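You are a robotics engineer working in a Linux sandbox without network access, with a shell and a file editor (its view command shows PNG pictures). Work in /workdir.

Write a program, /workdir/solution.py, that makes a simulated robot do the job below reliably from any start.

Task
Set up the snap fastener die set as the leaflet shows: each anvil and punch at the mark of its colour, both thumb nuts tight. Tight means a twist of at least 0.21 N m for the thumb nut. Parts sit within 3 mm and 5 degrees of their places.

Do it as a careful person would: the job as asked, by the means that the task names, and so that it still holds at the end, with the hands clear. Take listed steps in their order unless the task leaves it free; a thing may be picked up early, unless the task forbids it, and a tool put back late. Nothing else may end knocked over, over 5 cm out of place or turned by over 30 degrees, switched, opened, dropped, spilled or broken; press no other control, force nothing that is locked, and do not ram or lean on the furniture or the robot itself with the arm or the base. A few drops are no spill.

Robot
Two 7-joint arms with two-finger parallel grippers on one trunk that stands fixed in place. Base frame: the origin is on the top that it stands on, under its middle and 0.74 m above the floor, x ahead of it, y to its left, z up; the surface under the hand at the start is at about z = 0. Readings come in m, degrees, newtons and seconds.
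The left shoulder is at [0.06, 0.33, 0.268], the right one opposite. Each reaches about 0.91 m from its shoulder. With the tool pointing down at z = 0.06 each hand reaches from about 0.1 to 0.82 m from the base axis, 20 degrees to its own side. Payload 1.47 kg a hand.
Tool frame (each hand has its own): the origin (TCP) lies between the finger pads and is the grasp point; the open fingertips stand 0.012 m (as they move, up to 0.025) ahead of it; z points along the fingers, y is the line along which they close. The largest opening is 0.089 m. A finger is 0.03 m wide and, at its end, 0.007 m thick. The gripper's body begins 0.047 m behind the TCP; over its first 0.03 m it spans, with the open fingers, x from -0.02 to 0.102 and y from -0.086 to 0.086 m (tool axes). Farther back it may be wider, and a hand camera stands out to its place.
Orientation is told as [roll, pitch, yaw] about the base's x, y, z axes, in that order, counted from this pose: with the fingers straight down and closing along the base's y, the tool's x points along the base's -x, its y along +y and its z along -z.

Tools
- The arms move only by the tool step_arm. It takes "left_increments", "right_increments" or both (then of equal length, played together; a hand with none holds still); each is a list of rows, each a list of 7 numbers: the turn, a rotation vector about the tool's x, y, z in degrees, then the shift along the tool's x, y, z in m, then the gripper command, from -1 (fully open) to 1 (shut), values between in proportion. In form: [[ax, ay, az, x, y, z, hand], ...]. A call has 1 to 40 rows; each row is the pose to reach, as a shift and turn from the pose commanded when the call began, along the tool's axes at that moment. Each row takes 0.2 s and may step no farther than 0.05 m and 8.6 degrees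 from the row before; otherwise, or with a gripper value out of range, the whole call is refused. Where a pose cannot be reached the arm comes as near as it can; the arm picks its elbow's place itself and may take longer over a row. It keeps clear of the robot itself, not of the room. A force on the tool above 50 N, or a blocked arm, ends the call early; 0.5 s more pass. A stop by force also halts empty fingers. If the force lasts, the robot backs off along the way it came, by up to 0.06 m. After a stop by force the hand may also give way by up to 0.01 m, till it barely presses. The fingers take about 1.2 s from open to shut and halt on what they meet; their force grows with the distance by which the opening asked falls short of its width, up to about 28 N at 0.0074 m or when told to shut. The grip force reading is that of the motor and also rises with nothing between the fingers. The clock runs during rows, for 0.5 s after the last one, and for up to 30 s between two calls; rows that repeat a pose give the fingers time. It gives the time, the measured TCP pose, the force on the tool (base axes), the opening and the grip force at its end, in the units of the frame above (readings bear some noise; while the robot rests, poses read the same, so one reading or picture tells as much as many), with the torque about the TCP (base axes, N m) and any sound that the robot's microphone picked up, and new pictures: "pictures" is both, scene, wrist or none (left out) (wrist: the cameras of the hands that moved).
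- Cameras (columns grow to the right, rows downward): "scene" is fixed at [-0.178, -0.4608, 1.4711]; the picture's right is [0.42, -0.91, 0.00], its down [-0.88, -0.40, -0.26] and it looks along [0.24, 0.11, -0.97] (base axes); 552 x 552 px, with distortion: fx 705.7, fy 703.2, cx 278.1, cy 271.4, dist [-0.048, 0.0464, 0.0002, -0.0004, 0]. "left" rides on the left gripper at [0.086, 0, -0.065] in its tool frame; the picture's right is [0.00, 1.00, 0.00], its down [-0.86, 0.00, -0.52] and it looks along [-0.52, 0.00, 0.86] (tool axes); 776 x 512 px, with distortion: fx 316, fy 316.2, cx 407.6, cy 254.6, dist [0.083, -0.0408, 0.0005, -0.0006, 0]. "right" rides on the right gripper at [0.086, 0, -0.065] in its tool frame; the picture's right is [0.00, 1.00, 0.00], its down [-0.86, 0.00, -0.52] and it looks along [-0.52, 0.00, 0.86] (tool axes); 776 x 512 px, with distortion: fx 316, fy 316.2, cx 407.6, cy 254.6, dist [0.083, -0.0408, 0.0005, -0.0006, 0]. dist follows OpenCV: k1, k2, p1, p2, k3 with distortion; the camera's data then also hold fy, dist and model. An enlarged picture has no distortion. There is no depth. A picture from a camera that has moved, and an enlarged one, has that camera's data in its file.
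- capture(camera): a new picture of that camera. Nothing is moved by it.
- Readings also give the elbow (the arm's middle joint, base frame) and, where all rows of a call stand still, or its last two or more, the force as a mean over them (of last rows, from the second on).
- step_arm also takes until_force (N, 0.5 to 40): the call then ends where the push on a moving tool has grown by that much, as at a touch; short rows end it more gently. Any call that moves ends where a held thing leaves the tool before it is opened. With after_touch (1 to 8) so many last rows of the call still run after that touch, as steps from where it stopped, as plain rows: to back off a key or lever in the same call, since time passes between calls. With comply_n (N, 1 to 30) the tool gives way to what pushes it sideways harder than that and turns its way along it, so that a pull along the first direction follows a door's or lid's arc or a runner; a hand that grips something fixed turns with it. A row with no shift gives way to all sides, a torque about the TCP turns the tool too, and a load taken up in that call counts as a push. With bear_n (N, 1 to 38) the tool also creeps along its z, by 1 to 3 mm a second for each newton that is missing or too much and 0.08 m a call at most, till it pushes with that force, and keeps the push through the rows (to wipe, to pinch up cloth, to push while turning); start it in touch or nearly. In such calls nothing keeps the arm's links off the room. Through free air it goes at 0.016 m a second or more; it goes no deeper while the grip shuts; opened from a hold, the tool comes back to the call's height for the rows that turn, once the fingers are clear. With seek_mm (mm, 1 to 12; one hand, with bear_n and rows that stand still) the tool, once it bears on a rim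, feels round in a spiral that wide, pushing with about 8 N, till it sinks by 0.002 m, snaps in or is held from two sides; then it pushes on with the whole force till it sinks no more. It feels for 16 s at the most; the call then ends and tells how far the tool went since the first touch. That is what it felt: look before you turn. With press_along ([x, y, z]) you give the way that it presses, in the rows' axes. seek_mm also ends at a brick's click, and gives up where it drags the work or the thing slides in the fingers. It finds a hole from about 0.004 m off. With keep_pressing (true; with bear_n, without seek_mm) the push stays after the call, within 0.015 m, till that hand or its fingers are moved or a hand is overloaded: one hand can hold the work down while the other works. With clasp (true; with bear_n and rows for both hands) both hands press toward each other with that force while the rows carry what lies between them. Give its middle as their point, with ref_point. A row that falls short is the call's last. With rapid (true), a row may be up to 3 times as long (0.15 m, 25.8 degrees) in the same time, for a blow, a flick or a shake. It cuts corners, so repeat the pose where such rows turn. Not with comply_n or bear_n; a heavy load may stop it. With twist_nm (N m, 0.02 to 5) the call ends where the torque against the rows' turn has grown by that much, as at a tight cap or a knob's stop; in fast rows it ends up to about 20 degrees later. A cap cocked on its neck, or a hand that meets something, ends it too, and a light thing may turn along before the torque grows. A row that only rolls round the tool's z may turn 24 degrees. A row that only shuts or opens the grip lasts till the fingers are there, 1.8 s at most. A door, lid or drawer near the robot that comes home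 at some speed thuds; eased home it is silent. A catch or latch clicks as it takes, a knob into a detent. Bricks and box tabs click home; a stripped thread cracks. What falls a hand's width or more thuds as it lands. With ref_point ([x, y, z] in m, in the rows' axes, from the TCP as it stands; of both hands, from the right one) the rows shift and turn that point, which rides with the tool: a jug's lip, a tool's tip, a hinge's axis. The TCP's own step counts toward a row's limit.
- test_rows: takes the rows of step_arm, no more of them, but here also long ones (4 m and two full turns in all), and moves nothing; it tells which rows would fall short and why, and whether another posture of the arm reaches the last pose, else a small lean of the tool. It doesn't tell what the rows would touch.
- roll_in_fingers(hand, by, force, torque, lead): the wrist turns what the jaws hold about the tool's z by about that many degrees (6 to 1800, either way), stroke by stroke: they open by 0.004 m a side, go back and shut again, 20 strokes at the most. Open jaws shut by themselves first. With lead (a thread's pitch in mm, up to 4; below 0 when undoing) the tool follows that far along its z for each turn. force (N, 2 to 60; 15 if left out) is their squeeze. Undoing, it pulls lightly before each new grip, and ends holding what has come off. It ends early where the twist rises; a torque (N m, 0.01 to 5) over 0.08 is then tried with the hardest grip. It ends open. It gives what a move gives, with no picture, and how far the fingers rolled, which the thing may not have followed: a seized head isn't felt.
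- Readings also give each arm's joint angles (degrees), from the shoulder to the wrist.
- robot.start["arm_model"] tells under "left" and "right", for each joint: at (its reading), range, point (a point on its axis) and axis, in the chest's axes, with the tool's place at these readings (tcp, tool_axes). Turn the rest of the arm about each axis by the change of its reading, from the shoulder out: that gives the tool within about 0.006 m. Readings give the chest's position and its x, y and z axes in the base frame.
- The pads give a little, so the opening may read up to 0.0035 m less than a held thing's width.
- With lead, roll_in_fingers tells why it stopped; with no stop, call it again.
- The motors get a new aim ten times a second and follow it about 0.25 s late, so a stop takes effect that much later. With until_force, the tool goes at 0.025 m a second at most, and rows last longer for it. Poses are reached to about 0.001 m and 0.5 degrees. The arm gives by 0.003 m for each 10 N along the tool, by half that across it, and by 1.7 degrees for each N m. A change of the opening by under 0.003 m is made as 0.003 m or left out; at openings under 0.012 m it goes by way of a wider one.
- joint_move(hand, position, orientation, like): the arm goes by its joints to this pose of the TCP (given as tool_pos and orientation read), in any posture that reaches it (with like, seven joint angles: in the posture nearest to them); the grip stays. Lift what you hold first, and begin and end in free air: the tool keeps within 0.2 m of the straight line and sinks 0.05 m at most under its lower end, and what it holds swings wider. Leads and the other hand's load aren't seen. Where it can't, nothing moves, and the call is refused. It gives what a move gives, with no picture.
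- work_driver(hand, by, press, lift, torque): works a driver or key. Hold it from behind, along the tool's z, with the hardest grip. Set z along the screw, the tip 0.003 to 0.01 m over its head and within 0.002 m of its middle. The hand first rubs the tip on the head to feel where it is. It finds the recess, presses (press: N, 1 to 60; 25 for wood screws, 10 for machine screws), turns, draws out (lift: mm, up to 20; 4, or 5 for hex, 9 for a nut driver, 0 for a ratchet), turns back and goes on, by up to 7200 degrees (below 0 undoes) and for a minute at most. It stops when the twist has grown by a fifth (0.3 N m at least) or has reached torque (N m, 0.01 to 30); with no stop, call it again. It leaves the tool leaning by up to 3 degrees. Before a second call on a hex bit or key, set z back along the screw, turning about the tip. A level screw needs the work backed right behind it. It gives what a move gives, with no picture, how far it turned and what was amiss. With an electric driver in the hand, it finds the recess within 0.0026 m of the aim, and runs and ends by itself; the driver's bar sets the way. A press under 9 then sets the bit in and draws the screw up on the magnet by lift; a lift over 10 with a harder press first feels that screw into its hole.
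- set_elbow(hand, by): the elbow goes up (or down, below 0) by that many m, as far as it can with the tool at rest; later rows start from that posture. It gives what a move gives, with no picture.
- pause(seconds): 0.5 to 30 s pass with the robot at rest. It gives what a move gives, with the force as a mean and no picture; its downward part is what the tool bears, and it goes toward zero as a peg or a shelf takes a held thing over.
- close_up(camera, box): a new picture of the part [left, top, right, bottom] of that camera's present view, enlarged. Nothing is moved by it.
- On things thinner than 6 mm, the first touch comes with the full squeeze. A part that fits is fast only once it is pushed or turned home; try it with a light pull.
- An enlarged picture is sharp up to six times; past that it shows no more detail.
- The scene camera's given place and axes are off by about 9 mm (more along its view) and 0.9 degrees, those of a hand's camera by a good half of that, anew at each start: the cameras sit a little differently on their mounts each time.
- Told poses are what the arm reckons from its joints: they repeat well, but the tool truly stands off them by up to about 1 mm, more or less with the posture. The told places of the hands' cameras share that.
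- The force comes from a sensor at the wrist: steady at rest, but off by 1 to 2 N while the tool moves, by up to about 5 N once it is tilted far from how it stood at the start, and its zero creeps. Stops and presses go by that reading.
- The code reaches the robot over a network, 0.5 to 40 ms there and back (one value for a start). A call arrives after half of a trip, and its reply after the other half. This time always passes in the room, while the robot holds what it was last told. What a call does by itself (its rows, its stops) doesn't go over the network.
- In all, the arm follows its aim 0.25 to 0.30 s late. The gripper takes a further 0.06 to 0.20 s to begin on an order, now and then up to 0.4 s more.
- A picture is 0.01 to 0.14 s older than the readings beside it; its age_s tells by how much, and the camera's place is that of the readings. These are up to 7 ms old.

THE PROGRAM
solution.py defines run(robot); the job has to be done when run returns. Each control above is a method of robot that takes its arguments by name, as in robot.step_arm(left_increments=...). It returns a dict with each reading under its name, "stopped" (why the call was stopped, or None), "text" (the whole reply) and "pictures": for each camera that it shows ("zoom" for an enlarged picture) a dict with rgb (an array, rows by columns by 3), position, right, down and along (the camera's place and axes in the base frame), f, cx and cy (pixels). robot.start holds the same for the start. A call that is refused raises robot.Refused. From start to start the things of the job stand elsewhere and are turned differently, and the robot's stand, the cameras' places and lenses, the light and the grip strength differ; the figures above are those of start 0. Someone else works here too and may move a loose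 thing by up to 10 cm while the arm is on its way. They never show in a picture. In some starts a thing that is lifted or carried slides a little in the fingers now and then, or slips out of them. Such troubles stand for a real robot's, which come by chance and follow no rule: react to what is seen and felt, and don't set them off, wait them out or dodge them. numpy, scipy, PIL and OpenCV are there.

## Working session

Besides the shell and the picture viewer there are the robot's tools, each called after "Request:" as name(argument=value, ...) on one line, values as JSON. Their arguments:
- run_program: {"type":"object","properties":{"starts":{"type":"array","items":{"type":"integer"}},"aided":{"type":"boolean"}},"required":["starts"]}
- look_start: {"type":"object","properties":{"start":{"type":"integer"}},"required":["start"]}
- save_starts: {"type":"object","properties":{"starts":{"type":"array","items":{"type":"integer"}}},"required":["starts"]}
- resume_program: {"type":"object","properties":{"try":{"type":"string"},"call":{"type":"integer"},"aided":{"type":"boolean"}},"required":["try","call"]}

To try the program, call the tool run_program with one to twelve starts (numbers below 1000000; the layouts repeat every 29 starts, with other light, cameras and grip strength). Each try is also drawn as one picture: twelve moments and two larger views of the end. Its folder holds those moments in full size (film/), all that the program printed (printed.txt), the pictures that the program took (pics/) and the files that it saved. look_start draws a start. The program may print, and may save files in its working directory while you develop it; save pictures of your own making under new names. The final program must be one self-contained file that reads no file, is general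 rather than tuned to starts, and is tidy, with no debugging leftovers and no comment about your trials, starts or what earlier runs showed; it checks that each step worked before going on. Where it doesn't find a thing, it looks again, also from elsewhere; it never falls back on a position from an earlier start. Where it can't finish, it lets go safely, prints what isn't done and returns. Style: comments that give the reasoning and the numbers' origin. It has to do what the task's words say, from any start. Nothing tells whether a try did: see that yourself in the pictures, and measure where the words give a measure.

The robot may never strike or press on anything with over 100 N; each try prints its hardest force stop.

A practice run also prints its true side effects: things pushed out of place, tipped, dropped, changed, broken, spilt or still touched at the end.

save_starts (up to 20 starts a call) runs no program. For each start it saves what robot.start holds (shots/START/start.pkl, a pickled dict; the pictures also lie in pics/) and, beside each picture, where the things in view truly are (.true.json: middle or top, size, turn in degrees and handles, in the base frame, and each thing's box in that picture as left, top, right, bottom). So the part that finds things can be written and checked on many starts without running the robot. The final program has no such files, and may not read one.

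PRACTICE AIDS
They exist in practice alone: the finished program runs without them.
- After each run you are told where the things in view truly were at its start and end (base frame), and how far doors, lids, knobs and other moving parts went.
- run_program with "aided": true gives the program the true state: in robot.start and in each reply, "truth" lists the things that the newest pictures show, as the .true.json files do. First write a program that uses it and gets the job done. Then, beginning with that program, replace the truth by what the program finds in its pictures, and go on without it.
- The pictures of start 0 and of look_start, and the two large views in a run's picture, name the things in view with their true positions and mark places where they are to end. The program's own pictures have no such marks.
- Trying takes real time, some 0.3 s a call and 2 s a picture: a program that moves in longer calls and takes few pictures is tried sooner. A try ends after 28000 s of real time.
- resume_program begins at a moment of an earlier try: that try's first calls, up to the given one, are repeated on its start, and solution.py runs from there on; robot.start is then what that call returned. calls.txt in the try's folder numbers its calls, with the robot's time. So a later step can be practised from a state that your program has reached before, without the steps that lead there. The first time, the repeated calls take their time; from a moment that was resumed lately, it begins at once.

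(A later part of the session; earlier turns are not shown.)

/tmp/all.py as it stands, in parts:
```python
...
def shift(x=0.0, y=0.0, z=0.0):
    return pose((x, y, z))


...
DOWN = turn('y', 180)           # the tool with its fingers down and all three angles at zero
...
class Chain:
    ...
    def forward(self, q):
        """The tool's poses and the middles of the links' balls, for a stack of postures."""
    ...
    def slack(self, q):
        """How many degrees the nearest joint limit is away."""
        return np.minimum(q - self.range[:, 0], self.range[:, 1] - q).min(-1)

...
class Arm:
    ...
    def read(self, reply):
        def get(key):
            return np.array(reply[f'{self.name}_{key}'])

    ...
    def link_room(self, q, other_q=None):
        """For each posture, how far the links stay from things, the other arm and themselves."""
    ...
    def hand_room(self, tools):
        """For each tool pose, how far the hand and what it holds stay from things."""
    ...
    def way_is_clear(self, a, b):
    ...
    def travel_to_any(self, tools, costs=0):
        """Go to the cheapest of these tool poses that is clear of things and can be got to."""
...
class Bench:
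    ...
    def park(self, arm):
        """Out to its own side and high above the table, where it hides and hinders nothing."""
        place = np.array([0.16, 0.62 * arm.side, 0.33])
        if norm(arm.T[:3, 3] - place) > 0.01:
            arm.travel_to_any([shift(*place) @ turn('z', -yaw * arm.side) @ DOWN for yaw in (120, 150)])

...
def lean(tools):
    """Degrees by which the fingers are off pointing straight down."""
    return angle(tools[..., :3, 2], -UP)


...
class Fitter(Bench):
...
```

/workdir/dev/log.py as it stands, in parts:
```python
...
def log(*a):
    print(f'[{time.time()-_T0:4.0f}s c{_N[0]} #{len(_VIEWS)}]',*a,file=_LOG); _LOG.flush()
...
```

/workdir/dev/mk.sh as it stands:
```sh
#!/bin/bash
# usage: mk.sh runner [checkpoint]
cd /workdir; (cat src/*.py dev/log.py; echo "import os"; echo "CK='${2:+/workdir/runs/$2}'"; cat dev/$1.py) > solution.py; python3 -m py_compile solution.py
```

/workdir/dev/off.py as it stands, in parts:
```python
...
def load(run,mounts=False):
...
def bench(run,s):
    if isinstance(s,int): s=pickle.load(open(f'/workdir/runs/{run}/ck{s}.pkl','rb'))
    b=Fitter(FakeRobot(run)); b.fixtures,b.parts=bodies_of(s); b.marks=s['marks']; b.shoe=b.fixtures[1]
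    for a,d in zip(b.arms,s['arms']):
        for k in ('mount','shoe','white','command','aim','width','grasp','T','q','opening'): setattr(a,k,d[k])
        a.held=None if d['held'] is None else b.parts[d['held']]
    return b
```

View /workdir/start0/pics/000_left.png

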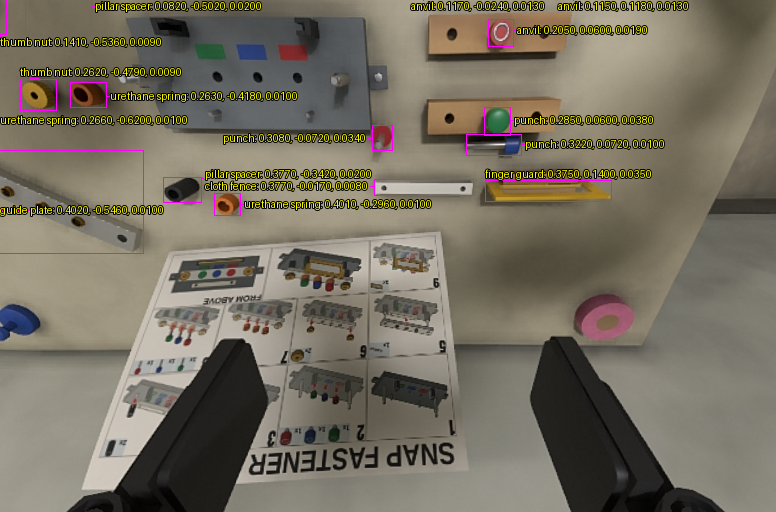

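```bash
cd /workdir && python3 - <<'E'
import json
d=json.load(open('allt.json'))
for k in d:
    s=[]
    for t in d[k]:
        if t['name'] in('anvil','punch'): s.append(f"{t['name'][0]}{t['tilt']}@{int(t['centre'][2]*1000)}")
        elif t['tilt']: s.append(f"{t['name']}{t['tilt']}")
    print(k,len(d[k]),' '.join(sorted(s)), 'xmin',min(t['centre'][0] for t in d[k]),'xmax',max(t['centre'][0] for t in d[k]),'y',min(t['centre'][1] for t in d[k]),max(t['centre'][1] for t in d[k]))
E
cat runs/013_start9/log.txt | cut -c1-220 | head -150
```

```text
0 16 a0@13 a0@13 a0@19 p0@38 p180@34 p81@10 xmin 0.082 xmax 0.402 y -0.62 0.14
1 15 a0@13 a0@13 a180@13 p0@38 p0@38 p79@11 xmin 0.112 xmax 0.557 y -0.608 0.19
2 16 a0@13 a0@13 a0@13 p0@34 p0@38 p81@10 xmin 0.079 xmax 0.448 y -0.437 0.39
3 16 a0@13 a0@13 a180@13 p0@38 p81@10 p81@10 xmin 0.155 xmax 0.529 y -0.516 0.302
4 16 a0@13 a0@13 a90@11 p0@38 p0@38 p81@10 xmin 0.153 xmax 0.665 y -0.381 0.55
5 16 a0@13 a0@13 a0@13 p0@38 p81@10 p81@10 xmin 0.15 xmax 0.503 y -0.483 0.427
6 16 a0@13 a0@13 a0@13 p11@38 p81@10 p81@10 xmin 0.087 xmax 0.486 y -0.495 0.347
7 16 a0@13 a0@13 a0@19 p0@38 p81@10 p81@10 xmin 0.097 xmax 0.507 y -0.629 0.19
8 16 a0@13 a0@13 a0@13 p28@32 p81@10 p81@10 xmin 0.069 xmax 0.428 y -0.506 0.299
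9 16 a0@13 a0@13 a90@11 p0@38 p81@10 p81@10 xmin 0.139 xmax 0.547 y -0.462 0.26
10 16 a0@19 a0@19 a90@11 p81@10 p81@10 p81@10 xmin 0.133 xmax 0.443 y -0.408 0.345
11 16 a0@13 a0@13 a0@19 p0@38 p0@38 p81@10 xmin 0.111 xmax 0.466 y -0.318 0.49
12 16 a0@13 a0@13 a0@19 p81@10 p81@10 p81@10 xmin 0.092 xmax 0.516 y -0.27 0.39
13 16 a0@13 a59@10 p0@38 p153@34 p81@10 xmin 0.061 xmax 0.577 y -0.399 0.493
14 16 a0@13 a0@13 a0@13 p28@32 p81@10 p81@10 xmin 0.129 xmax 0.466 y -0.664 0.261
15 16 a0@13 a90@11 a90@11 p0@38 p81@10 p87@12 xmin 0.098 xmax 0.425 y -0.531 0.25
16 16 a0@13 a0@19 a180@13 p0@38 p81@10 p81@10 xmin 0.124 xmax 0.556 y -0.541 0.39
17 16 a0@13 a0@13 a0@13 p81@10 p81@10 p81@10 xmin 0.121 xmax 0.604 y -0.439 0.487
18 16 a0@13 a0@13 a180@13 p0@38 p81@10 p83@10 xmin 0.071 xmax 0.438 y -0.355 0.441
19 16 a0@13 a0@13 a0@13 p0@38 p180@34 p81@10 xmin 0.043 xmax 0.576 y -0.529 0.313
[ 129s c121 #2] == checkpoint 121 anvil 0
[ 152s c125 #2] pick green anvil left aside cost 549 slant 80 width 0.022 gap 0.007 lean 10
[ 154s c127 #3]   hover green anvil score 0.88 moved [-0.38  0.29 -0.02] turned [-0.35 -1.17 -0.  ]
[ 174s c141 #5]    identify green [('anvil', 0.68, 90), ('anvil', 0.68, 90), ('anvil', 0.66, 90), ('anvil', 0.65, 90), ('anvil', 0.65, 90), ('anvil', 0.46, 90)]
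[ 174s c141 #5] examine green [0.39 0.4  0.01] [array([0.39, 0.4 , 0.01])] green anvil
[ 174s c141 #5] == checkpoint 141 anvil 1
[ 182s c143 #5] pick blue anvil left direct cost 60 slant 0 width 0.022 gap 0.007 lean 0
[ 183s c145 #6]   hover blue anvil score 0.82 moved [ 0.09 -0.12  0.58] turned [ 0.17  0.   -0.  ]
[ 193s c152 #6] insert blue anvil left cost 34 drop 0.0018 lean 0
[ 194s c153 #7]   held blue anvil score 0.93 0.93 change [-0.28 -0.55 -0.    0.58 -0.15  0.6 ]
[ 197s c156 #8]   held blue anvil score 0.89 0.89 change [-0.17  0.12 -0.   -0.29 -0.05 -0.01]
[ 197s c156 #8]   shoe 0.9 [ 0.    0.   -0.03  0.11  0.02  0.58]
[ 199s c158 #8]   down: height 1.5463815316000065 off [0.08 0.04] force [-0.1  0.1 -0.6] [-0.03 -0.01 -0.01]
[ 202s c162 #9]   seated blue anvil 0.99 [ 0.16 -0.16  0.    0.22 -1.07  0.99]
[ 202s c162 #9] == checkpoint 162 anvil 2
[ 218s c172 #9] pick red anvil right direct cost 60 slant 0 width 0.022 gap 0.007 lean 0
[ 220s c174 #10]   hover red anvil score 0.93 moved [ 0.08 -0.47 -0.02] turned [-0.1  -0.14 -0.  ]
[ 229s c181 #10] insert red anvil right cost 34 drop 0.0018 lean 0
[ 232s c182 #11]   held red anvil score 0.64 0.64 change [-0.   -0.6  -0.    0.16  0.07  0.65]
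[ 236s c185 #12]   held red anvil score 0.7 0.7 change [-0.11 -0.07 -0.    0.    0.43  0.26]
[ 236s c185 #12]   shoe 0.76 [-0.   -0.    0.06  0.14  0.13 -0.48]
[ 238s c187 #12]   down: height 1.6635789575884796 off [-0.03  0.61] force [ 0.   0.2 -0.1] [-0.03  0.    0.01]
[ 242s c191 #13]   seated red anvil 0.99 [-0.3  -0.21 -0.   -0.38  0.81  0.95]
[ 242s c191 #13] == checkpoint 191 anvil 0
[ 268s c198 #13] pick green anvil left handover cost 386 slant 90 width 0.0096 gap 0.007 lean 0
[ 270s c200 #14]   hover green anvil score 0.74 moved [-0.29  0.13 -0.11] turned [-0.26 -0.08 -0.  ]
[ 275s c205 #15]   held green anvil score 0.75 0.75 change [-0.    0.32  0.04  0.13  0.01 -0.66]
[ 291s c216 #16]   held green anvil score 0.85 0.85 change [ 0.01 -0.25  0.08  1.02 -1.05  2.21]
[ 291s c216 #16] handover green anvil at [0.32 0.12 0.13] leans 44.999999999999986 44.684603075679675 cost 34.06388992191075
[ 293s c218 #17]   hover green anvil score 0.85 moved [0.31 0.18 0.03] turned [ 0.   -0.04 -0.  ]
[ 309s c228 #17]    refused joint_move right it found no way there; nothing moved [ -18.7   26.2   56.3  128.3 -124.9  -19.7 -110. ] [ -46.22   42.61   81.49  142.89  -93.78   23.94 -111.  ] [0.32 0.07 0.15] [0.385105776
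[ 311s c229 #17]    refused joint_move right it found no way there; nothing moved [ -15.    15.4   52.2  124.5 -125.9  -29.9 -100.9] [ -34.11   33.1    73.36  134.32 -103.25    7.12 -114.3 ] [0.32 0.07 0.2 ] [0.391270934
[ 311s c229 #17] TROUBLE green anvil the green anvil cannot be seated from this grip File "solution.py", line 1657, in insert
[ 311s c229 #17] == checkpoint 229 trouble
[ 333s c248 #19]    identify green [('anvil', 0.68, 90), ('anvil', 0.66, 90), ('anvil', 0.47, 9), ('anvil', 0.47, 14), ('anvil', 0.45, 90), ('anvil', 0.45, 9)]
[ 333s c248 #19] examine green [0.15 0.16 0.02] [array([0.15, 0.15, 0.01])] green anvil
[ 333s c248 #19] == checkpoint 248 anvil 0
[ 376s c257 #19] pick green anvil left handover cost 386 slant 90 width 0.0096 gap 0.007 lean 0
[ 378s c259 #20]   hover green anvil score 0.78 moved [-0.07  0.86  0.25] turned [-0.04 -0.21 -0.  ]
[ 384s c264 #21]   held green anvil score 0.79 0.79 change [ 0.   -0.01  0.02  1.24 -0.08  0.01]
[ 393s c269 #22]   held green anvil score 0.94 0.94 change [-0.01 -0.09  0.21  1.69  0.44  2.1 ]
[ 393s c269 #22] handover green anvil at [0.22 0.   0.13] leans 45.0 52.24175106912754 cost 26.232034648383326
[ 395s c271 #23]   hover green anvil score 0.97 moved [ 0.14 -0.27  0.14] turned [-0.04 -0.01 -0.  ]
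[ 414s c284 #23] insert green anvil right cost 34 drop 0.0018 lean 0
[ 416s c285 #24]   held green anvil score 0.62 0.75 change [ -0.04 -27.13  -0.03   3.93  -0.39  -0.2 ]
[ 421s c288 #25]   held green anvil score 0.61 0.8 change [ -0.03 -12.7   -0.02   7.49  -0.04  -7.25]
[ 421s c288 #25]   shoe 0.81 [-0.   -0.   -0.04  0.5   0.07 -0.03]
[ 425s c290 #25]   down: height 19.535715313332485 off [-1.61  3.61] force [0.2 0.  0.6] [-0.04  0.   -0.04]
[ 446s c291 #25]   seek: height 19.33571531333249 off [-4.11  3.71] force [ 2.  -2.7  9.2] [-0.15 -0.13 -0.06]
[ 450s c295 #26]   seated green anvil 0.11 [ 0.2   0.41 -0.    0.93  0.69  0.36]
[ 450s c295 #26] == checkpoint 295 cloth fence 0
[ 458s c301 #26] pick white cloth fence left direct cost 80 slant 0 width 0.016 gap 0.007 lean 0
[ 460s c303 #27]   hover white cloth fence score 0.98 moved [ 0.59  0.37 -0.27] turned [ 0.13 -0.25 -0.01]
[ 467s c308 #27] insert white cloth fence left cost 50 drop 0.006 lean 0
[ 467s c309 #28]   held white cloth fence score 0.93 0.93 change [-0.07  0.19 -0.39 -0.14 -0.42 -0.98]
[ 470s c312 #29]   held white cloth fence score 0.97 0.97 change [ 0.   -0.14 -0.05  0.17  0.1   0.38]
[ 470s c312 #29]   shoe 0.86 [-0.    0.   -0.03  0.01 -0.34  0.7 ]
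[ 473s c314 #29]   down: height 5.990091684400879 off [ 0.13 -0.19] force [ 0.2 -0.1 -0.6] [-0.01  0.04 -0.01]
[ 476s c318 #30]   seated white cloth fence 0.97 [ 0.37 -0.23 -0.12  0.28 -0.82 -0.39]
[ 476s c318 #30] == checkpoint 318 pillar spacer 0
[ 480s c320 #30] pick black pillar spacer left direct cost 27 slant 0 width 0.022 gap 0.007 lean 0
[ 482s c322 #31]   hover black pillar spacer score 0.91 moved [-0.01 -0.45  0.53] turned [ 0.14  0.1  -0.  ]
[ 487s c326 #31] TROUBLE black pillar spacer the black pillar spacer has slipped out File "solution.py", line 1546, in carry_on
[ 487s c326 #31] == checkpoint 326 trouble
[ 505s c339 #34]    posture off right [ 61.8   4.3 -18.3 120.8  -5.7  54.6 -93.2] [ 71.96   4.67 -28.68 120.75  -4.56  54.54 -94.  ]
[ 509s c342 #36]    identify black [('pillar spacer', 0.78, 90), ('pillar spacer', 0.77, 90), ('pillar spacer', 0.77, 90), ('pillar spacer', 0.77, 90), ('pillar spacer', 0.64, 86), ('pillar spacer', 0.63, 94)]
[ 509s c342 #36] examine black [ 0.45 -0.04  0.01] [array([ 0.45, -0.04,  0.01])] black pillar spacer
[ 509s c342 #36] == checkpoint 342 pillar spacer 1
[ 529s c344 #36] pick black pillar spacer right direct cost 264 slant 60 width 0.022 gap 0.007 lean 30
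[ 531s c346 #37]   hover black pillar spacer score 0.98 moved [-0.41 -0.52 -0.03] turned [0.11 0.17 0.  ]
[ 544s c354 #37] insert black pillar spacer right cost 150 drop 0.0 lean 60
[ 545s c355 #38]   held black pillar spacer score 0.97 0.97 change [-0.01 -0.39  0.01  1.12  0.15  0.05]
[ 548s c358 #39]   held black pillar spacer score 0.88 0.88 change [ 0.02 -0.98  0.   -1.93 -0.17  1.49]
[ 548s c358 #39]   shoe 0.97 [-0.    0.   -0.01 -0.98  0.46  0.29]
[ 553s c360 #39]   down: height -1.0112786305210841 off [ 0.03 -0.49] force [-0.5  0.5 -0.8] [0.   0.02 0.02]
[ 556s c364 #40]   seated black pillar spacer 0.96 [-0.7  -0.91  0.    0.12 -0.25 -0.21]
[ 556s c364 #40] == checkpoint 364 pillar spacer 0
[ 563s c368 #40] pick black pillar spacer right direct cost 27 slant 0 width 0.022 gap 0.007 lean 0
[ 564s c370 #41]   hover black pillar spacer score 0.83 moved [0.53 0.27 0.39] turned [-0.04  0.01 -0.  ]
[ 573s c376 #41] insert black pillar spacer right cost 0 drop 0.0 lean 0
[ 573s c377 #42]   held black pillar spacer score 0.94 0.94 change [-0.01  2.14  0.   -1.87  0.11  0.44]
[ 576s c380 #43]   held black pillar spacer score 0.88 0.88 change [-0.14 -0.57  0.01 -0.67 -0.15  0.9 ]
[ 576s c380 #43]   shoe 0.87 [-0.   -0.   -0.02  0.12  0.34 -0.07]
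[ 580s c382 #43]   down: height 27.612832019212775 off [-0.57 -0.46] force [ 0.1  1.  -1.1] [-0.14  0.01  0.01]
[ 587s c383 #43]   seek: height -1.7871679807872214 off [-1.87 -1.16] force [-0.6  0.2  0.6] [-0.07 -0.08  0.  ]
[ 590s c387 #44]   seated black pillar spacer 0.95 [-0.2   0.22 -0.   -0.27 -0.69  0.12]
[ 590s c387 #44] == checkpoint 387 guide plate 0
[ 597s c391 #44] pick white guide plate right direct cost 40 slant 0 width 0.036000000000000004 gap 0.007 lean 0
[ 598s c393 #45]   hover white guide plate score 0.85 moved [-0.24 -0.57 -0.01] turned [-0.09  0.03  0.02]
[ 609s c400 #45] insert white guide plate right cost 0 drop 0.0 lean 0
[ 609s c401 #46]   held white guide plate score 0.82 0.82 change [ 0.07 -0.05  0.13  0.17 -0.02 -0.27]
[ 612s c404 #47]   held white guide plate score 0.82 0.82 change [0.04 0.02 0.   0.29 0.14 0.05]
[ 613s c404 #47]   shoe 0.93 [-0.    0.   -0.01 -0.33 -0.17  0.  ]
[ 617s c406 #47]   down: height -0.38132794420096816 off [0.08 0.3 ] force [ 0.3  0.5 -1.6] [-0.06 -0.07 -0.02]
[ 620s c410 #48]   seated white guide plate 0.81 [-0.22  0.08 -0.21  0.06  0.59 -0.25]
[ 620s c410 #48] == checkpoint 410 thumb nut 0
[ 627s c414 #48] pick yellow thumb nut right direct cost 12 slant 0 width 0.029500000000000002 gap 0.007 lean 0
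[ 628s c416 #49]   hover yellow thumb nut score 0.86 moved [-0.33 -0.07 -0.01] turned [-0.83 -0.09 -0.  ]
[ 638s c422 #49] insert yellow thumb nut right cost 0 drop 0.0 lean 0
[ 639s c423 #50]   held yellow thumb nut score 0.95 0.95 change [ 0.07  0.55 -0.   -0.28 -0.06  0.36]
[ 642s c426 #51]   held yellow thumb nut score 0.93 0.93 change [ 0.11  0.03 -0.    0.34  0.12  0.76]
[ 642s c426 #51]   shoe 0.93 [-0.   -0.   -0.05  0.92  0.21  0.16]
[ 644s c428 #51]   down: height 6.287668999021167 off [-0.55  0.06] force [-1.  -0.2 -0.3] [-0.02 -0.06  0.  ]
[ 703s c429 #51]   roll  [-0.3   0.31  3.39]
[ 764s c430 #51]   roll  [-0.81  0.34  1.9 ]
[ 846s c431 #51]   roll  [-0.67 -0.15 -0.61]
[ 865s c432 #51]   roll  [-0.95 -0.21 -0.71]
[ 868s c436 #52]   seated yellow thumb nut 0.85 [-0.13  0.18 -0.   -0.69  0.06 -0.87]
[ 868s c436 #52] == checkpoint 436 thumb nut 1
[ 904s c463 #61]    identify yellow [('thumb nut', 0.84, 2), ('thumb nut', 0.83, 2), ('thumb nut', 0.82, 2), ('thumb nut', 0.82, 1), ('thumb nut', 0.82, 2), ('thumb nut', 0.82, 2)]
[ 904s c463 #61] examine yellow [ 0.38 -0.46  0.01] [array([ 0.38, -0.46,  0.01])] yellow thumb nut
[ 907s c465 #61] pick yellow thumb nut right direct cost 12 slant 0 width 0.029500000000000002 gap 0.007 lean 0
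[ 909s c467 #62]   hover yellow thumb nut score 0.89 moved [-0.04 -0.26 -0.05] turned [-0.84 -0.69 -0.  ]
[ 913s c471 #62] TROUBLE yellow thumb nut the yellow thumb nut has slipped out File "solution.py", line 1546, in carry_on
[ 913s c471 #62] == checkpoint 471 trouble
[ 930s c484 #67]    identify yellow [('thumb nut', 0.72, 179), ('thumb nut', 0.72, 179), ('thumb nut', 0.71, 2), ('thumb nut', 0.57, 11), ('thumb nut', 0.53, 40), ('thumb nut', 0.53, 31)]
[ 930s c484 #67] examine yellow [ 0.37 -0.53  0.01] [array([ 0.37, -0.53,  0.01])] yellow thumb nut
[ 930s c484 #67] == checkpoint 484 thumb nut 1
[ 934s c486 #67] pick yellow thumb nut right handover cost 315 slant 180 width 0.029500000000000002 gap 0.007 lean 0
[ 935s c488 #68]   hover yellow thumb nut score 0.9 moved [ 0.3  -0.6   0.53] turned [-0.46 -0.03  0.  ]
[ 941s c493 #69]   held yellow thumb nut score 0.82 0.82 change [-0.03 -1.26 -0.   -0.7   0.16  0.29]
[ 942s c494 #69] TROUBLE yellow thumb nut no place where the hands can pass the yellow thumb nut File "solution.py", line 1641, in hand_over
[ 942s c494 #69] == checkpoint 494 trouble
[ 956s c504 #71]    identify yellow [('thumb nut', 0.77, 179), ('thumb nut', 0.77, 179), ('thumb nut', 0.76, 179), ('thumb nut', 0.73, 180), ('thumb nut', 0.67, 3), ('thumb nut', 0.66, 2)]
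[ 956s c504 #71] examine yellow [ 0.39 -0.5   0.01] [] yellow thumb nut
[ 956s c504 #71] == checkpoint 504 thumb nut 1
[ 959s c506 #71] pick yellow thumb nut right handover cost 315 slant 180 width 0.029500000000000002 gap 0.007 lean 0
[ 961s c508 #72]   hover yellow thumb nut score 0.89 moved [0.64 0.69 0.93] turned [ 0.02  0.19 -0.  ]
[ 967s c513 #73]   held yellow thumb nut score 0.85 0.85 change [-0.04 -0.85 -0.   -0.61  0.11  0.22]
[ 968s c514 #73] TROUBLE yellow thumb nut no place where the hands can pass the yellow thumb nut File "solution.py", line 1641, in hand_over
[ 968s c514 #73] == checkpoint 514 trouble
[ 982s c524 #75]    identify yellow [('thumb nut', 0.74, 2), ('thumb nut', 0.73, 179), ('thumb nut', 0.71, 180), ('thumb nut', 0.7, 2), ('thumb nut', 0.68, 1), ('thumb nut', 0.52, 35)]
[ 982s c524 #75] examine yellow [ 0.39 -0.5   0.01] [] yellow thumb nut
[ 982s c524 #75] == checkpoint 524 thumb nut 1
[ 986s c526 #75] pick yellow thumb nut right direct cost 39 slant 0 width 0.029500000000000002 gap 0.007 lean 0
[ 987s c528 #76]   hover yellow thumb nut score 0.73 moved [-0.03 -0.55 -0.28] turned [-0.37 -0.32 -0.  ]
[ 997s c534 #76] insert yellow thumb nut right cost 0 drop 0.0 lean 0
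[ 998s c535 #77]   held yellow thumb nut score 0.71 0.71 change [ 0.06  1.2  -0.   -0.39 -0.09 -0.11]
[1002s c538 #78]   held yellow thumb nut score 0.75 0.75 change [-0.01 -0.27 -0.   -0.51  0.2   0.48]
[1002s c538 #78]   shoe 0.95 [-0.   -0.   -0.02 -0.12  0.07  0.02]
[1005s c540 #78]   down: height 1.2929701433071343 off [0.16 0.11] force [0.1 0.7 0.4] [-0.13  0.   -0.03]
[1067s c541 #78]   roll  [-0.37  0.64 -1.92]
[1134s c542 #78]   roll  [-0.46  1.36 -4.02]
[1178s c543 #78]   roll  [-0.52 -1.1  -5.62]
[1181s c547 #79]   seated yellow thumb nut 0.77 [-0.43  0.13 -0.    0.08  0.43 -5.94]
[1181s c547 #79] == checkpoint 547 urethane spring 0
[1187s c552 #79] pick orange urethane spring right direct cost 17 slant 0 width 0.025 gap 0.007 lean 0
[1189s c554 #80]   hover orange urethane spring score 0.91 moved [-0.21  0.16 -0.51] turned [ 0.46 -0.38 -0.  ]
[1201s c562 #80] insert orange urethane spring right cost 0 drop 0.0 lean 0
[1202s c563 #81]   held orange urethane spring score 0.98 0.98 change [ 0.03  0.8  -0.   -1.69  0.41  1.26]
```

```bash
cd /workdir && grep -h "refused\|posture off" runs/*/log.txt | cut -c1-330; tail -n +151 runs/013_start9/log.txt | cut -c1-200; cat runs/013_start9/printed.txt | tail -20; python3 - <<'E'
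import pickle,numpy as np
s=pickle.load(open('runs/013_start9/start.pkl','rb'))
print(s['arm_model']['left']['range'],s['arm_model']['right']['range'])
print(np.round(s['arm_model']['right']['point'],3),np.round(s['arm_model']['right']['axis'],2),s['arm_model']['right']['at'])
E
```

```text
    raise Trouble(f'{control} was refused: {refusal}') from refusal
<run_path>.Trouble: joint_move was refused: it found no way there; nothing moved
[ 309s c228 #17]    refused joint_move right it found no way there; nothing moved [ -18.7   26.2   56.3  128.3 -124.9  -19.7 -110. ] [ -46.22   42.61   81.49  142.89  -93.78   23.94 -111.  ] [0.32 0.07 0.15] [0.38510577668248375, 0.006591389764125932, 0.09922235964253467]
[ 311s c229 #17]    refused joint_move right it found no way there; nothing moved [ -15.    15.4   52.2  124.5 -125.9  -29.9 -100.9] [ -34.11   33.1    73.36  134.32 -103.25    7.12 -114.3 ] [0.32 0.07 0.2 ] [0.3912709349070165, 0.0700565659352177, 0.14498637608324622]
[ 505s c339 #34]    posture off right [ 61.8   4.3 -18.3 120.8  -5.7  54.6 -93.2] [ 71.96   4.67 -28.68 120.75  -4.56  54.54 -94.  ]
[1206s c566 #82]   held orange urethane spring score 0.88 0.88 change [ 0.07  0.03  0.01  0.11 -0.36 -0.2 ]
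[1206s c566 #82]   shoe 0.75 [-0.    0.   -0.05  0.06  0.02  0.15]
[1209s c568 #82]   down: height 3.730130176401919 off [0.3 0.3] force [-0.1  0.2  0.8] [-0.01  0.    0.  ]
[1218s c569 #82]   seek: height -1.669869823598083 off [0.5 2.4] force [-0.6 -0.3  1.8] [-0.02 -0.08  0.01]
[1221s c573 #83]   seated orange urethane spring 0.96 [ 0.66  0.2  -0.    0.74  1.11 -0.66]
[1221s c573 #83] == checkpoint 573 urethane spring 1
[1241s c589 #83] TROUBLE orange urethane spring no way to grip the orange urethane spring File "solution.py", line 1540, in pick
[1241s c589 #83] == checkpoint 589 trouble
[1259s c602 #87]    identify orange [('urethane spring', 0.75, 0), ('urethane spring', 0.75, 0), ('urethane spring', 0.74, 0), ('urethane spring', 0.71, 0), ('urethane spring', 0.71, 0), ('urethane sp
[1259s c602 #87] examine orange [ 0.14 -0.41  0.01] [array([ 0.14, -0.41,  0.01])] orange urethane spring
[1259s c602 #87] == checkpoint 602 urethane spring 2
[1275s c616 #87] TROUBLE orange urethane spring no way to grip the orange urethane spring File "solution.py", line 1540, in pick
[1275s c616 #87] == checkpoint 616 trouble
[1290s c625 #91]    identify orange [('urethane spring', 0.73, 1), ('urethane spring', 0.73, 1), ('urethane spring', 0.73, 1), ('urethane spring', 0.72, 1), ('urethane spring', 0.72, 1), ('urethane sp
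[1290s c625 #91] examine orange [ 0.14 -0.41  0.01] [array([ 0.14, -0.41,  0.01])] orange urethane spring
[1290s c625 #91] == checkpoint 625 urethane spring 1
[1305s c638 #91] TROUBLE orange urethane spring no way to grip the orange urethane spring File "solution.py", line 1540, in pick
[1305s c638 #91] == checkpoint 638 trouble
[1319s c647 #95]    identify orange [('urethane spring', 0.74, 0), ('urethane spring', 0.73, 0), ('urethane spring', 0.72, 0), ('urethane spring', 0.7, 1), ('urethane spring', 0.69, 0), ('urethane spr
[1319s c647 #95] examine orange [ 0.14 -0.41  0.01] [array([ 0.14, -0.41,  0.01])] orange urethane spring
[1319s c647 #95] == checkpoint 647 urethane spring 2
[1331s c660 #95] TROUBLE orange urethane spring no way to grip the orange urethane spring File "solution.py", line 1540, in pick
[1331s c660 #95] == checkpoint 660 trouble
[1345s c669 #99]    identify orange [('urethane spring', 0.69, 1), ('urethane spring', 0.69, 1), ('urethane spring', 0.69, 1), ('urethane spring', 0.68, 1), ('urethane spring', 0.67, 1), ('urethane sp
[1345s c669 #99] examine orange [ 0.14 -0.41  0.01] [array([ 0.14, -0.41,  0.01])] orange urethane spring
[1345s c669 #99] == checkpoint 669 urethane spring 1
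[1359s c682 #99] TROUBLE orange urethane spring no way to grip the orange urethane spring File "solution.py", line 1540, in pick
[1359s c682 #99] == checkpoint 682 trouble
[1374s c691 #103]    identify orange [('urethane spring', 0.74, 1), ('urethane spring', 0.72, 1), ('urethane spring', 0.7, 1), ('urethane spring', 0.68, 1), ('urethane spring', 0.68, 0), ('urethane sp
[1374s c691 #103] examine orange [ 0.14 -0.41  0.01] [array([ 0.14, -0.41,  0.01])] orange urethane spring
[1374s c691 #103] == checkpoint 691 urethane spring 2
[1389s c704 #103] TROUBLE orange urethane spring no way to grip the orange urethane spring File "solution.py", line 1540, in pick
[1389s c704 #103] == checkpoint 704 trouble
[1404s c713 #107]    identify orange [('urethane spring', 0.75, 1), ('urethane spring', 0.75, 1), ('urethane spring', 0.75, 1), ('urethane spring', 0.74, 1), ('urethane spring', 0.74, 0), ('urethane s
[1404s c713 #107] examine orange [ 0.14 -0.41  0.01] [array([ 0.14, -0.41,  0.01])] orange urethane spring
[1404s c713 #107] == checkpoint 713 urethane spring 1
[1421s c727 #107] TROUBLE orange urethane spring no way to grip the orange urethane spring File "solution.py", line 1540, in pick
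[1421s c727 #107] == checkpoint 727 trouble
[1436s c736 #111]    identify orange [('urethane spring', 0.77, 0), ('urethane spring', 0.73, 0), ('urethane spring', 0.73, 0), ('urethane spring', 0.73, 0), ('urethane spring', 0.72, 0), ('urethane s
[1436s c736 #111] examine orange [ 0.14 -0.41  0.02] [array([ 0.14, -0.41,  0.01])] orange urethane spring
[1436s c736 #111] == checkpoint 736 urethane spring 2
[1450s c749 #111] TROUBLE orange urethane spring no way to grip the orange urethane spring File "solution.py", line 1540, in pick
[1450s c749 #111] == checkpoint 749 trouble
[1465s c758 #115]    identify orange [('urethane spring', 0.82, 1), ('urethane spring', 0.79, 1), ('urethane spring', 0.79, 1), ('urethane spring', 0.77, 0), ('urethane spring', 0.76, 1), ('urethane s
[1465s c758 #115] examine orange [ 0.14 -0.41  0.01] [array([ 0.14, -0.41,  0.01])] orange urethane spring
[1465s c758 #115] Traceback (most recent call last):
  File "solution.py", line 1814, in run
    b.assemble()
    ~~~~~~~~~~^^
  File "solution.py", line 1759, in assemble
    raise Stuck(f'the {seat[0].name} will not go to its place')
<run_path>.Stuck: the urethane spring will not go to its place

[1465s c758 #115] == checkpoint 758 failed
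green anvil: the green anvil cannot be seated from this grip
black pillar spacer: the black pillar spacer has slipped out
yellow thumb nut: the yellow thumb nut has slipped out
yellow thumb nut: no place where the hands can pass the yellow thumb nut
yellow thumb nut: no place where the hands can pass the yellow thumb nut
orange urethane spring: no way to grip the orange urethane spring
orange urethane spring: no way to grip the orange urethane spring
orange urethane spring: no way to grip the orange urethane spring
orange urethane spring: no way to grip the orange urethane spring
orange urethane spring: no way to grip the orange urethane spring
orange urethane spring: no way to grip the orange urethane spring
orange urethane spring: no way to grip the orange urethane spring
orange urethane spring: no way to grip the orange urethane spring
[[-175.0, 175.0], [-116.0, 118.0], [-175.0, 175.0], [-3.0, 181.0], [-175.0, 175.0], [-95.0, 178.0], [-175.0, 175.0]] [[-175.0, 175.0], [-116.0, 118.0], [-175.0, 175.0], [-3.0, 181.0], [-175.0, 175.0], [-95.0, 178.0], [-175.0, 175.0]]
[[ 0.06  -0.33   0.   ]
 [ 0.06  -0.33   0.   ]
 [-0.016 -0.474  0.244]
 [ 0.021 -0.449  0.27 ]
 [ 0.29  -0.233  0.337]
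 [ 0.29  -0.233  0.337]
 [ 0.347 -0.182  0.24 ]] [[ 0.    0.    1.  ]
 [-0.88  0.47  0.  ]
 [-0.26 -0.49  0.83]
 [-0.64  0.73  0.23]
 [ 0.75  0.67 -0.02]
 [-0.67  0.75  0.  ]
 [ 0.   -0.   -1.  ]] [62.03, -33.8, -24.35, 122.82, -13.26, 88.6, -138.26]
```

```bash
cd /workdir && sed -n '224,233p' runs/013_start9/calls.txt | cut -c1-400; cat > dev/run_probe.py <<'E'

def run(robot):
    s0=pickle.load(open('/workdir/runs/013_start9/start.pkl','rb'))
    for k in s0: robot.start.setdefault(k,s0[k])
    b=Fitter(robot)
    arm=b.arms[1]
    b.park(arm.other)
    def go(q,like=True):
        tool=arm.chain.forward(q)[0][0]
        angles = Rotation.from_matrix((tool @ DOWN)[:3, :3]).as_euler('xyz', degrees=True)
        q0=arm.q
        try:
            r=robot.joint_move(hand=arm.name, position=tool[:3, 3].tolist(), orientation=angles.tolist(), **(dict(like=q.tolist()) if like else {}))
            arm.read(r); return True
        except robot.Refused as e:
            return False
    rng=np.random.default_rng(1); res=[]
    arm.travel_to_any([shift(0.3,-0.2,0.35)@DOWN])
    n=0
    while n<220:
        q=arm.q+rng.uniform(-40,40,7)
        q[5]=np.clip(q[5],-60,70)
        if arm.chain.slack(q)<8: continue
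        T=arm.chain.forward(q)[0][0]
        if not(0.15<T[0,3]<0.48 and 0.16<T[2,3]<0.4 and abs(T[1,3])<0.5 and lean(T)<100): continue
        if arm.link_room(q[None])[0]<0.01 or arm.hand_room(T[None])[0]<0.03 or not arm.way_is_clear(arm.q,q): continue
        n+=1; q0=arm.q; ok=go(q); rec=dict(q0=q0,q=q,ok=ok,got=arm.q)
        if not ok:
            for m in np.linspace(q0,q,7)[1:]:
                if not go(m): break
            rec['small']=(m,arm.q)
        log(ok,q0,q,np.abs(arm.q-q).max().round(1),rec.get('small',''))
        res.append(rec); pickle.dump(res,open('res.pkl','wb'))
E
dev/mk.sh run_probe
```

```text
224 366.9 s step_arm
225 368.6 s joint_move
226 370.2 s joint_move
227 371.9 s joint_move
228 373.4 s joint_move
229 375.3 s joint_move
230 377.6 s joint_move
231 378.5 s step_arm
232 380.2 s step_arm
233 381.6 s step_arm
```

Request:
run_program(starts=[9], aided=true)

```text
start 9: the program ran to its end; ended at 363 s after 223 calls; force stops 0; side effects: none; picture: runs/014_start9/film.png
truly, at the start (base frame, m): anvil middle [0.139, 0.071, 0.013], turned 12.0 degrees; punch middle [0.425, 0.019, 0.01], turned 100.0 degrees; urethane spring middle [0.252, -0.381, 0.01], turned 64.0 degrees; anvil middle [0.313, 0.052, 0.013], turned -161.0 degrees; punch middle [0.367, 0.206, 0.01], turned 16.0 degrees; urethane spring middle [0.142, -0.409, 0.01], turned 176.0 degrees; anvil middle [0.275, 0.26, 0.011], turned 161.0 degrees; punch middle [0.335, 0.16, 0.038], turned -90.0 degrees; urethane spring middle [0.547, -0.339, 0.01], turned 31.0 degrees; cloth fence middle [0.47, 0.154, 0.008], turned 87.0 degrees; guide plate middle [0.379, -0.288, 0.01], turned -110.0 degrees; pillar spacer middle [0.184, -0.286, 0.02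], turned -126.0 degrees; pillar spacer middle [0.45, -0.08, 0.02], turned -47.0 degrees; finger guard middle [0.425, 0.24, 0.035], turned -90.0 degrees; thumb nut middle [0.2, -0.428, 0.009], turned 111.0 degrees; thumb nut middle [0.384, -0.462, 0.009], turned -146.0 degrees
truly, at the end (base frame, m): anvil middle [0.139, 0.071, 0.013], turned 12.0 degrees; punch middle [0.425, 0.019, 0.01], turned 100.0 degrees; urethane spring middle [0.252, -0.381, 0.01], turned 64.0 degrees; anvil middle [0.313, 0.052, 0.013], turned -161.0 degrees; punch middle [0.367, 0.206, 0.01], turned 16.0 degrees; anvil middle [0.275, 0.26, 0.011], turned 161.0 degrees; punch middle [0.335, 0.16, 0.038], turned -90.0 degrees; urethane spring middle [0.547, -0.339, 0.01], turned 31.0 degrees; cloth fence middle [0.47, 0.154, 0.008], turned 87.0 degrees; guide plate middle [0.379, -0.288, 0.01], turned -110.0 degrees; pillar spacer middle [0.184, -0.286, 0.02], turned -126.0 degrees; pillar spacer middle [0.45, -0.08, 0.02], turned -47.0 degrees; finger guard middle [0.425, 0.24, 0.035], turned -90.0 degrees; thumb nut middle [0.2, -0.428, 0.009], turned 111.0 degrees; thumb nut middle [0.384, -0.462, 0.009], turned -146.0 degrees; leaflet middle [0.616, -0.06, 0.133], turned -86.0 degrees
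```

```bash
cd /workdir && grep -c True runs/014_start9/log.txt; grep False runs/014_start9/log.txt | cut -c1-330; python3 - <<'E'
import pickle,numpy as np
np.set_printoptions(suppress=True,precision=1,linewidth=200)
R=pickle.load(open('/workdir/runs/014_start9/res.pkl','rb'))
d=np.array([np.abs(r['got']-r['q']).max() for r in R if r['ok']]); print(np.percentile(d,[50,90,95,100]))
for r in R:
    if r['ok'] and np.abs(r['got']-r['q']).max()>8: print(r['q'],r['got'])
E
```

```text
220
[  1.6   4.3   5.5 215.4]
[  87.2  -91.9  -20.4  160.4  -36.8   64.  -153.8] [  23.9  -48.5   -3.4  137.9 -146.4  -55.6  -44.7]
[ 96.5  -2.8 -60.5 149.3 -98.5 -54.5  -4.4] [ 87.   -2.3 -51.1 149.3 -98.3 -55.   -4.3]
[  76.1  -58.2 -116.1  163.7  -81.4  -49.5  -76.8] [ 42.6 -61.4 -69.2 167.2  99.   33.6 138.6]
[138.4 -89.8 -60.8 126.5 118.4 -17.7 112.6] [116.4 -55.4 -65.  138.4  91.8  21.1 159.7]
[139.5 -88.  -57.8 136.7  94.  -17.4 152.5] [110.1 -44.8 -57.9 141.2  98.4  29.  171.8]
[ 99.4  -0.9 -75.6 148.2 101.6  70.   88.7] [ 89.3  -0.2 -65.6 148.1 101.9  70.8  88.6]
[ 74.4   1.1 -38.7 141.5 -21.4 -47.5  58.7] [ 83.7   1.4 -48.8 141.2 -22.8 -47.7  59.8]
[  36.7   -3.9  -16.8  128.8 -112.2  -60.    63.8] [  46.3   -4.1  -26.1  128.9 -112.5  -59.4   63.8]
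```

```bash
cd /workdir/dev && cat > t23.py <<'E'
from off import *
b=bench('013_start9',229); a=b.arms[1]
print('other',a.other.q,a.other.T[:3,3],'shoe',b.shoe.T[:3,3])
for q in ([-18.7,26.2,56.3,128.3,-124.9,-19.7,-110.],[-46.22,42.61,81.49,142.89,-93.78,23.94,-111.],[-15.,15.4,52.2,124.5,-125.9,-29.9,-100.9],[-34.11,33.1,73.36,134.32,-103.25,7.12,-114.3]):
    q=np.array(q); T,B=a.chain.forward(q); print(q,'lean',lean(T),'room',a.link_room(q[None]),a.hand_room(T)); print(B[0][[5,8,13,17,19,25,28,30,32]].round(2).tolist())
print()
for q in ([87.2,-91.9,-20.4,160.4,-36.8,64.,-153.8],[76.1,-58.2,-116.1,163.7,-81.4,-49.5,-76.8],[138.4,-89.8,-60.8,126.5,118.4,-17.7,112.6],[139.5,-88.,-57.8,136.7,94.,-17.4,152.5]):
    q=np.array(q); T,B=a.chain.forward(q); print(q,'lean',lean(T),'room',a.link_room(q[None]),a.hand_room(T)); print(B[0][[5,8,13,17,19,25,28,30,32]].round(2).tolist())
R=pickle.load(open('/workdir/runs/014_start9/res.pkl','rb'))
Q=np.array([r['q'] for r in R if np.abs(r['got']-r['q']).max()<12]); print(Q.min(0),Q.max(0)); print(np.sort(Q[:,1])[:12],np.sort(Q[:,3])[-12:])
E
python3 t23.py; sed -n '219,232p' ../runs/013_start9/replies.txt | cut -c1-250; grep -n "^2[23][0-9] " ../runs/013_start9/replies.txt | cut -c1-250 | head -14
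```

```text
other [ -8.5 -50.1 -39.3 128.6 -29.2  93.6  -8.2] [0.16 0.62 0.33] shoe [ 0.3  -0.11  0.02]
[ -18.7   26.2   56.3  128.3 -124.9  -19.7 -110. ] lean [44.81] room [0.04] [0.05]
[[0.05, -0.37, 0.27], [0.06, -0.33, 0.27], [0.18, -0.37, 0.53], [0.22, -0.34, 0.52], [0.28, -0.32, 0.56], [0.39, -0.12, 0.3], [0.39, -0.12, 0.3], [0.32, -0.1, 0.32], [0.32, -0.07, 0.29]]
[ -46.22   42.61   81.49  142.89  -93.78   23.94 -111.  ] lean [31.46] room [0.04] [0.05]
[[0.03, -0.36, 0.27], [0.06, -0.33, 0.27], [0.2, -0.47, 0.48], [0.24, -0.44, 0.48], [0.31, -0.43, 0.51], [0.34, -0.17, 0.29], [0.34, -0.17, 0.29], [0.32, -0.1, 0.31], [0.33, -0.08, 0.27]]
[ -15.    15.4   52.2  124.5 -125.9  -29.9 -100.9] lean [44.75] room [0.04] [0.08]
[[0.05, -0.37, 0.27], [0.06, -0.33, 0.27], [0.14, -0.35, 0.55], [0.18, -0.32, 0.54], [0.23, -0.3, 0.6], [0.4, -0.11, 0.36], [0.4, -0.11, 0.36], [0.32, -0.1, 0.37], [0.32, -0.07, 0.34]]
[ -34.11   33.1    73.36  134.32 -103.25    7.12 -114.3 ] lean [42.19] room [0.04] [0.05]
[[0.04, -0.36, 0.27], [0.06, -0.33, 0.27], [0.19, -0.42, 0.51], [0.23, -0.39, 0.51], [0.3, -0.37, 0.54], [0.37, -0.13, 0.3], [0.37, -0.13, 0.3], [0.32, -0.08, 0.33], [0.33, -0.05, 0.29]]

[  87.2  -91.9  -20.4  160.4  -36.8   64.  -153.8] lean [48.45] room [0.04] [0.08]
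[[0.1, -0.33, 0.27], [0.06, -0.33, 0.27], [0.05, -0.62, 0.26], [0.06, -0.63, 0.31], [0.09, -0.65, 0.38], [0.14, -0.34, 0.49], [0.14, -0.34, 0.49], [0.14, -0.28, 0.55], [0.16, -0.25, 0.52]]
[  76.1  -58.2 -116.1  163.7  -81.4  -49.5  -76.8] lean [98.81] room [0.04] [0.14]
[[0.1, -0.34, 0.27], [0.06, -0.33, 0.27], [0.0, -0.57, 0.42], [0.04, -0.59, 0.4], [0.1, -0.65, 0.39], [0.24, -0.42, 0.18], [0.24, -0.42, 0.18], [0.25, -0.44, 0.25], [0.29, -0.41, 0.26]]
[138.4 -89.8 -60.8 126.5 118.4 -17.7 112.6] lean [95.51] room [0.04] [0.2]
[[0.09, -0.3, 0.27], [0.06, -0.33, 0.27], [0.28, -0.52, 0.27], [0.31, -0.49, 0.29], [0.38, -0.5, 0.32], [0.39, -0.19, 0.45], [0.39, -0.19, 0.45], [0.38, -0.18, 0.38], [0.38, -0.13, 0.38]]
[139.5 -88.  -57.8 136.7  94.  -17.4 152.5] lean [93.64] room [0.04] [0.17]
[[0.09, -0.3, 0.27], [0.06, -0.33, 0.27], [0.28, -0.52, 0.28], [0.31, -0.49, 0.31], [0.38, -0.48, 0.34], [0.32, -0.17, 0.45], [0.32, -0.17, 0.45], [0.34, -0.16, 0.38], [0.34, -0.11, 0.39]]
[ -78.08  -85.6  -128.7    94.13 -166.58  -60.   -165.56] [164.42  26.11  52.08 172.85 163.21  70.   163.38]
[-85.6  -83.49 -78.53 -74.14 -73.85 -72.81 -69.16 -69.11 -66.18 -64.99 -64.63 -64.57] [169.68 169.84 170.42 170.97 171.03 171.27 171.37 171.65 171.7  172.65 172.81 172.85]
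338 right capture {'camera': 'right'} [None, None, None, None] None ['taken']
339 right joint_move  [[0.4174, -0.0136, 0.1788], [-0.1, 0.5, -0.6], [-0.07, -0.03, 0.0], 0.0284] None []
340 right close_up  [None, None, None, None] None []
341 right joint_move  [[0.4757, -0.0143, 0.1795], [0.1, 0.8, 0.0], [-0.11, -0.01, 0.02], 0.0284] None []
342 right close_up  [None, None, None, None] None []
343 right step_arm {'right_increments': (2, [0.0, 0.0, 0.0, -0.0, 0.0, 0.0, 0.1892])} [[0.4757, -0.0141, 0.1795], [0.0, 0.6, 0.0], [-0.09, -0.02, 0.02], 0.0356] None []
344 right joint_move  [[0.4448, 0.0034, 0.0838], [0.7, 0.5, -0.6], [-0.11, 0.06, -0.05], 0.0356] None []
345 right step_arm {'right_increments': (2, [0.0, 0.0, 0.0, -0.0, 0.0, -0.0, 0.1892])} [[0.4447, 0.0029, 0.0836], [0.4, 0.6, -0.6], [-0.12, 0.03, -0.02], 0.0356] None []
346 right close_up  [None, None, None, None] None []
347 right step_arm {'right_increments': (1, [0.0, 0.0, 0.0, -0.0004, -0.0005, 0.0153, 0.1892])} [[0.4456, -0.0051, 0.0704], [-0.3, 0.5, -0.9], [-0.12, -0.06, 0.01], 0.0356] None []
348 right step_arm {'right_increments': (2, [0.0, 0.0, 0.0, 0.0, -0.0, 0.045, 0.1892]), 'until_force': 6} [[0.4459, -0.0283, 0.031], [-0.1, 0.6, -0.3], [-0.09, -0.03, 0.0], 0.0356] None []
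349 right step_arm {'right_increments': (2, [0.0, -0.0, -0.0, 0.0, 0.0, 0.0, 1.0])} [[0.4463, -0.0278, 0.0314], [0.1, 0.2, -0.2], [-0.08, -0.03, 0.0], 0.022] None []
350 right step_arm {'right_increments': (5, [0.0, -0.0, -0.0, -0.0345, 0.0, -0.0609, 1.0])} [[0.4466, -0.0272, 0.1014], [0.5, 0.5, -1.2], [-0.14, 0.04, -0.04], 0.022] None []
351 right joint_move  [[0.4464, -0.0277, 0.1519], [0.6, 0.7, -0.8], [-0.13, 0.06, -0.05], 0.022] None []
101:220 right step_arm {'right_increments': (2, [-0.0, 0.0, 0.0, 0.0, 0.0, 0.045, 0.1892]), 'until_force': 6} [[0.3221, 0.0742, 0.1472], [0.1, 0.1, -0.2], [-0.01, 0.02, 0.01], 0.0356] None []
102:221 right step_arm {'right_increments': (2, [-0.0, 0.0, 0.0, 0.0, 0.0, 0.0, 1.0])} [[0.3215, 0.0737, 0.1472], [-0.9, 0.2, -0.3], [-0.02, -0.02, -0.01], 0.0216] None []
103:222 left step_arm {'left_increments': (2, [-0.0, 0.0, 0.0, 0.0, 0.0, -0.0, 0.6261])} [[0.3203, 0.1199, 0.1299], [-0.8, 1.4, 0.2], [-0.07, -0.02, 0.01], 0.0164] None []
104:223 left step_arm {'left_increments': (3, [-0.0, 0.0, 0.0, 0.0, 0.0, -0.02, 0.6261])} [[0.32, 0.1342, 0.1442], [-0.7, 1.3, 0.0], [-0.09, -0.04, 0.01], 0.0164] None []
105:224 left step_arm {'left_increments': (1, [-0.0, 0.0, 0.0, -0.0, 0.0, -0.035, 0.6261])} [[0.3193, 0.159, 0.1692], [-0.6, 1.2, -0.1], [-0.07, -0.02, 0.0], 0.0164] None []
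106:225 left joint_move  [[0.531, 0.3276, 0.24], [-0.2, 0.1, 0.3], [-0.01, -0.05, -0.03], 0.0164] None []
107:226 left joint_move  [[0.5088, 0.5769, 0.3742], [0.7, -0.9, 0.2], [0.02, -0.02, 0.18], 0.0164] None []
108:227 left joint_move  [[0.3164, 0.697, 0.3866], [0.6, -1.0, -0.1], [0.08, 0.03, 0.12], 0.0164] None []
109:228 left joint_move  [[0.1599, 0.6196, 0.3299], [0.3, -0.1, -0.3], [-0.01, 0.04, -0.02], 0.0164] None []
110:229 right joint_move  [[0.3219, 0.074, 0.1978], [-0.4, 0.6, -0.8], [-0.05, -0.03, -0.05], 0.0216] None []
111:230 right joint_move  [[0.1494, 0.1468, 0.0994], [0.1, 0.3, -1.1], [0.01, 0.02, 0.0], 0.0216] None []
112:231 right step_arm {'right_increments': (2, [0.0, 0.0, -0.0, 0.0352, 0.0002, 0.0355, 1.0])} [[0.1495, 0.1468, 0.0492], [-0.2, -0.2, -0.6], [0.01, -0.01, -0.03], 0.0216] None []
113:232 right step_arm {'right_increments': (1, [0.0, 0.0, -0.0, 0.0155, 0.0001, 0.0156, 1.0]), 'until_force': 4} [[0.1495, 0.1472, 0.0315], [-0.5, 0.5, 0.5], [-0.01, -0.01, -0.01], 0.0216] stopped in row 1 (right hand): the force on the tool changed
114:233 right step_arm {'right_increments': (2, [0.0, 0.0, -0.0, 0.0, 0.0, 0.0, 0.1892])} [[0.1498, 0.1468, 0.0314], [-0.2, 0.1, -0.1], [-0.01, -0.02, -0.03], 0.0356] None []
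```

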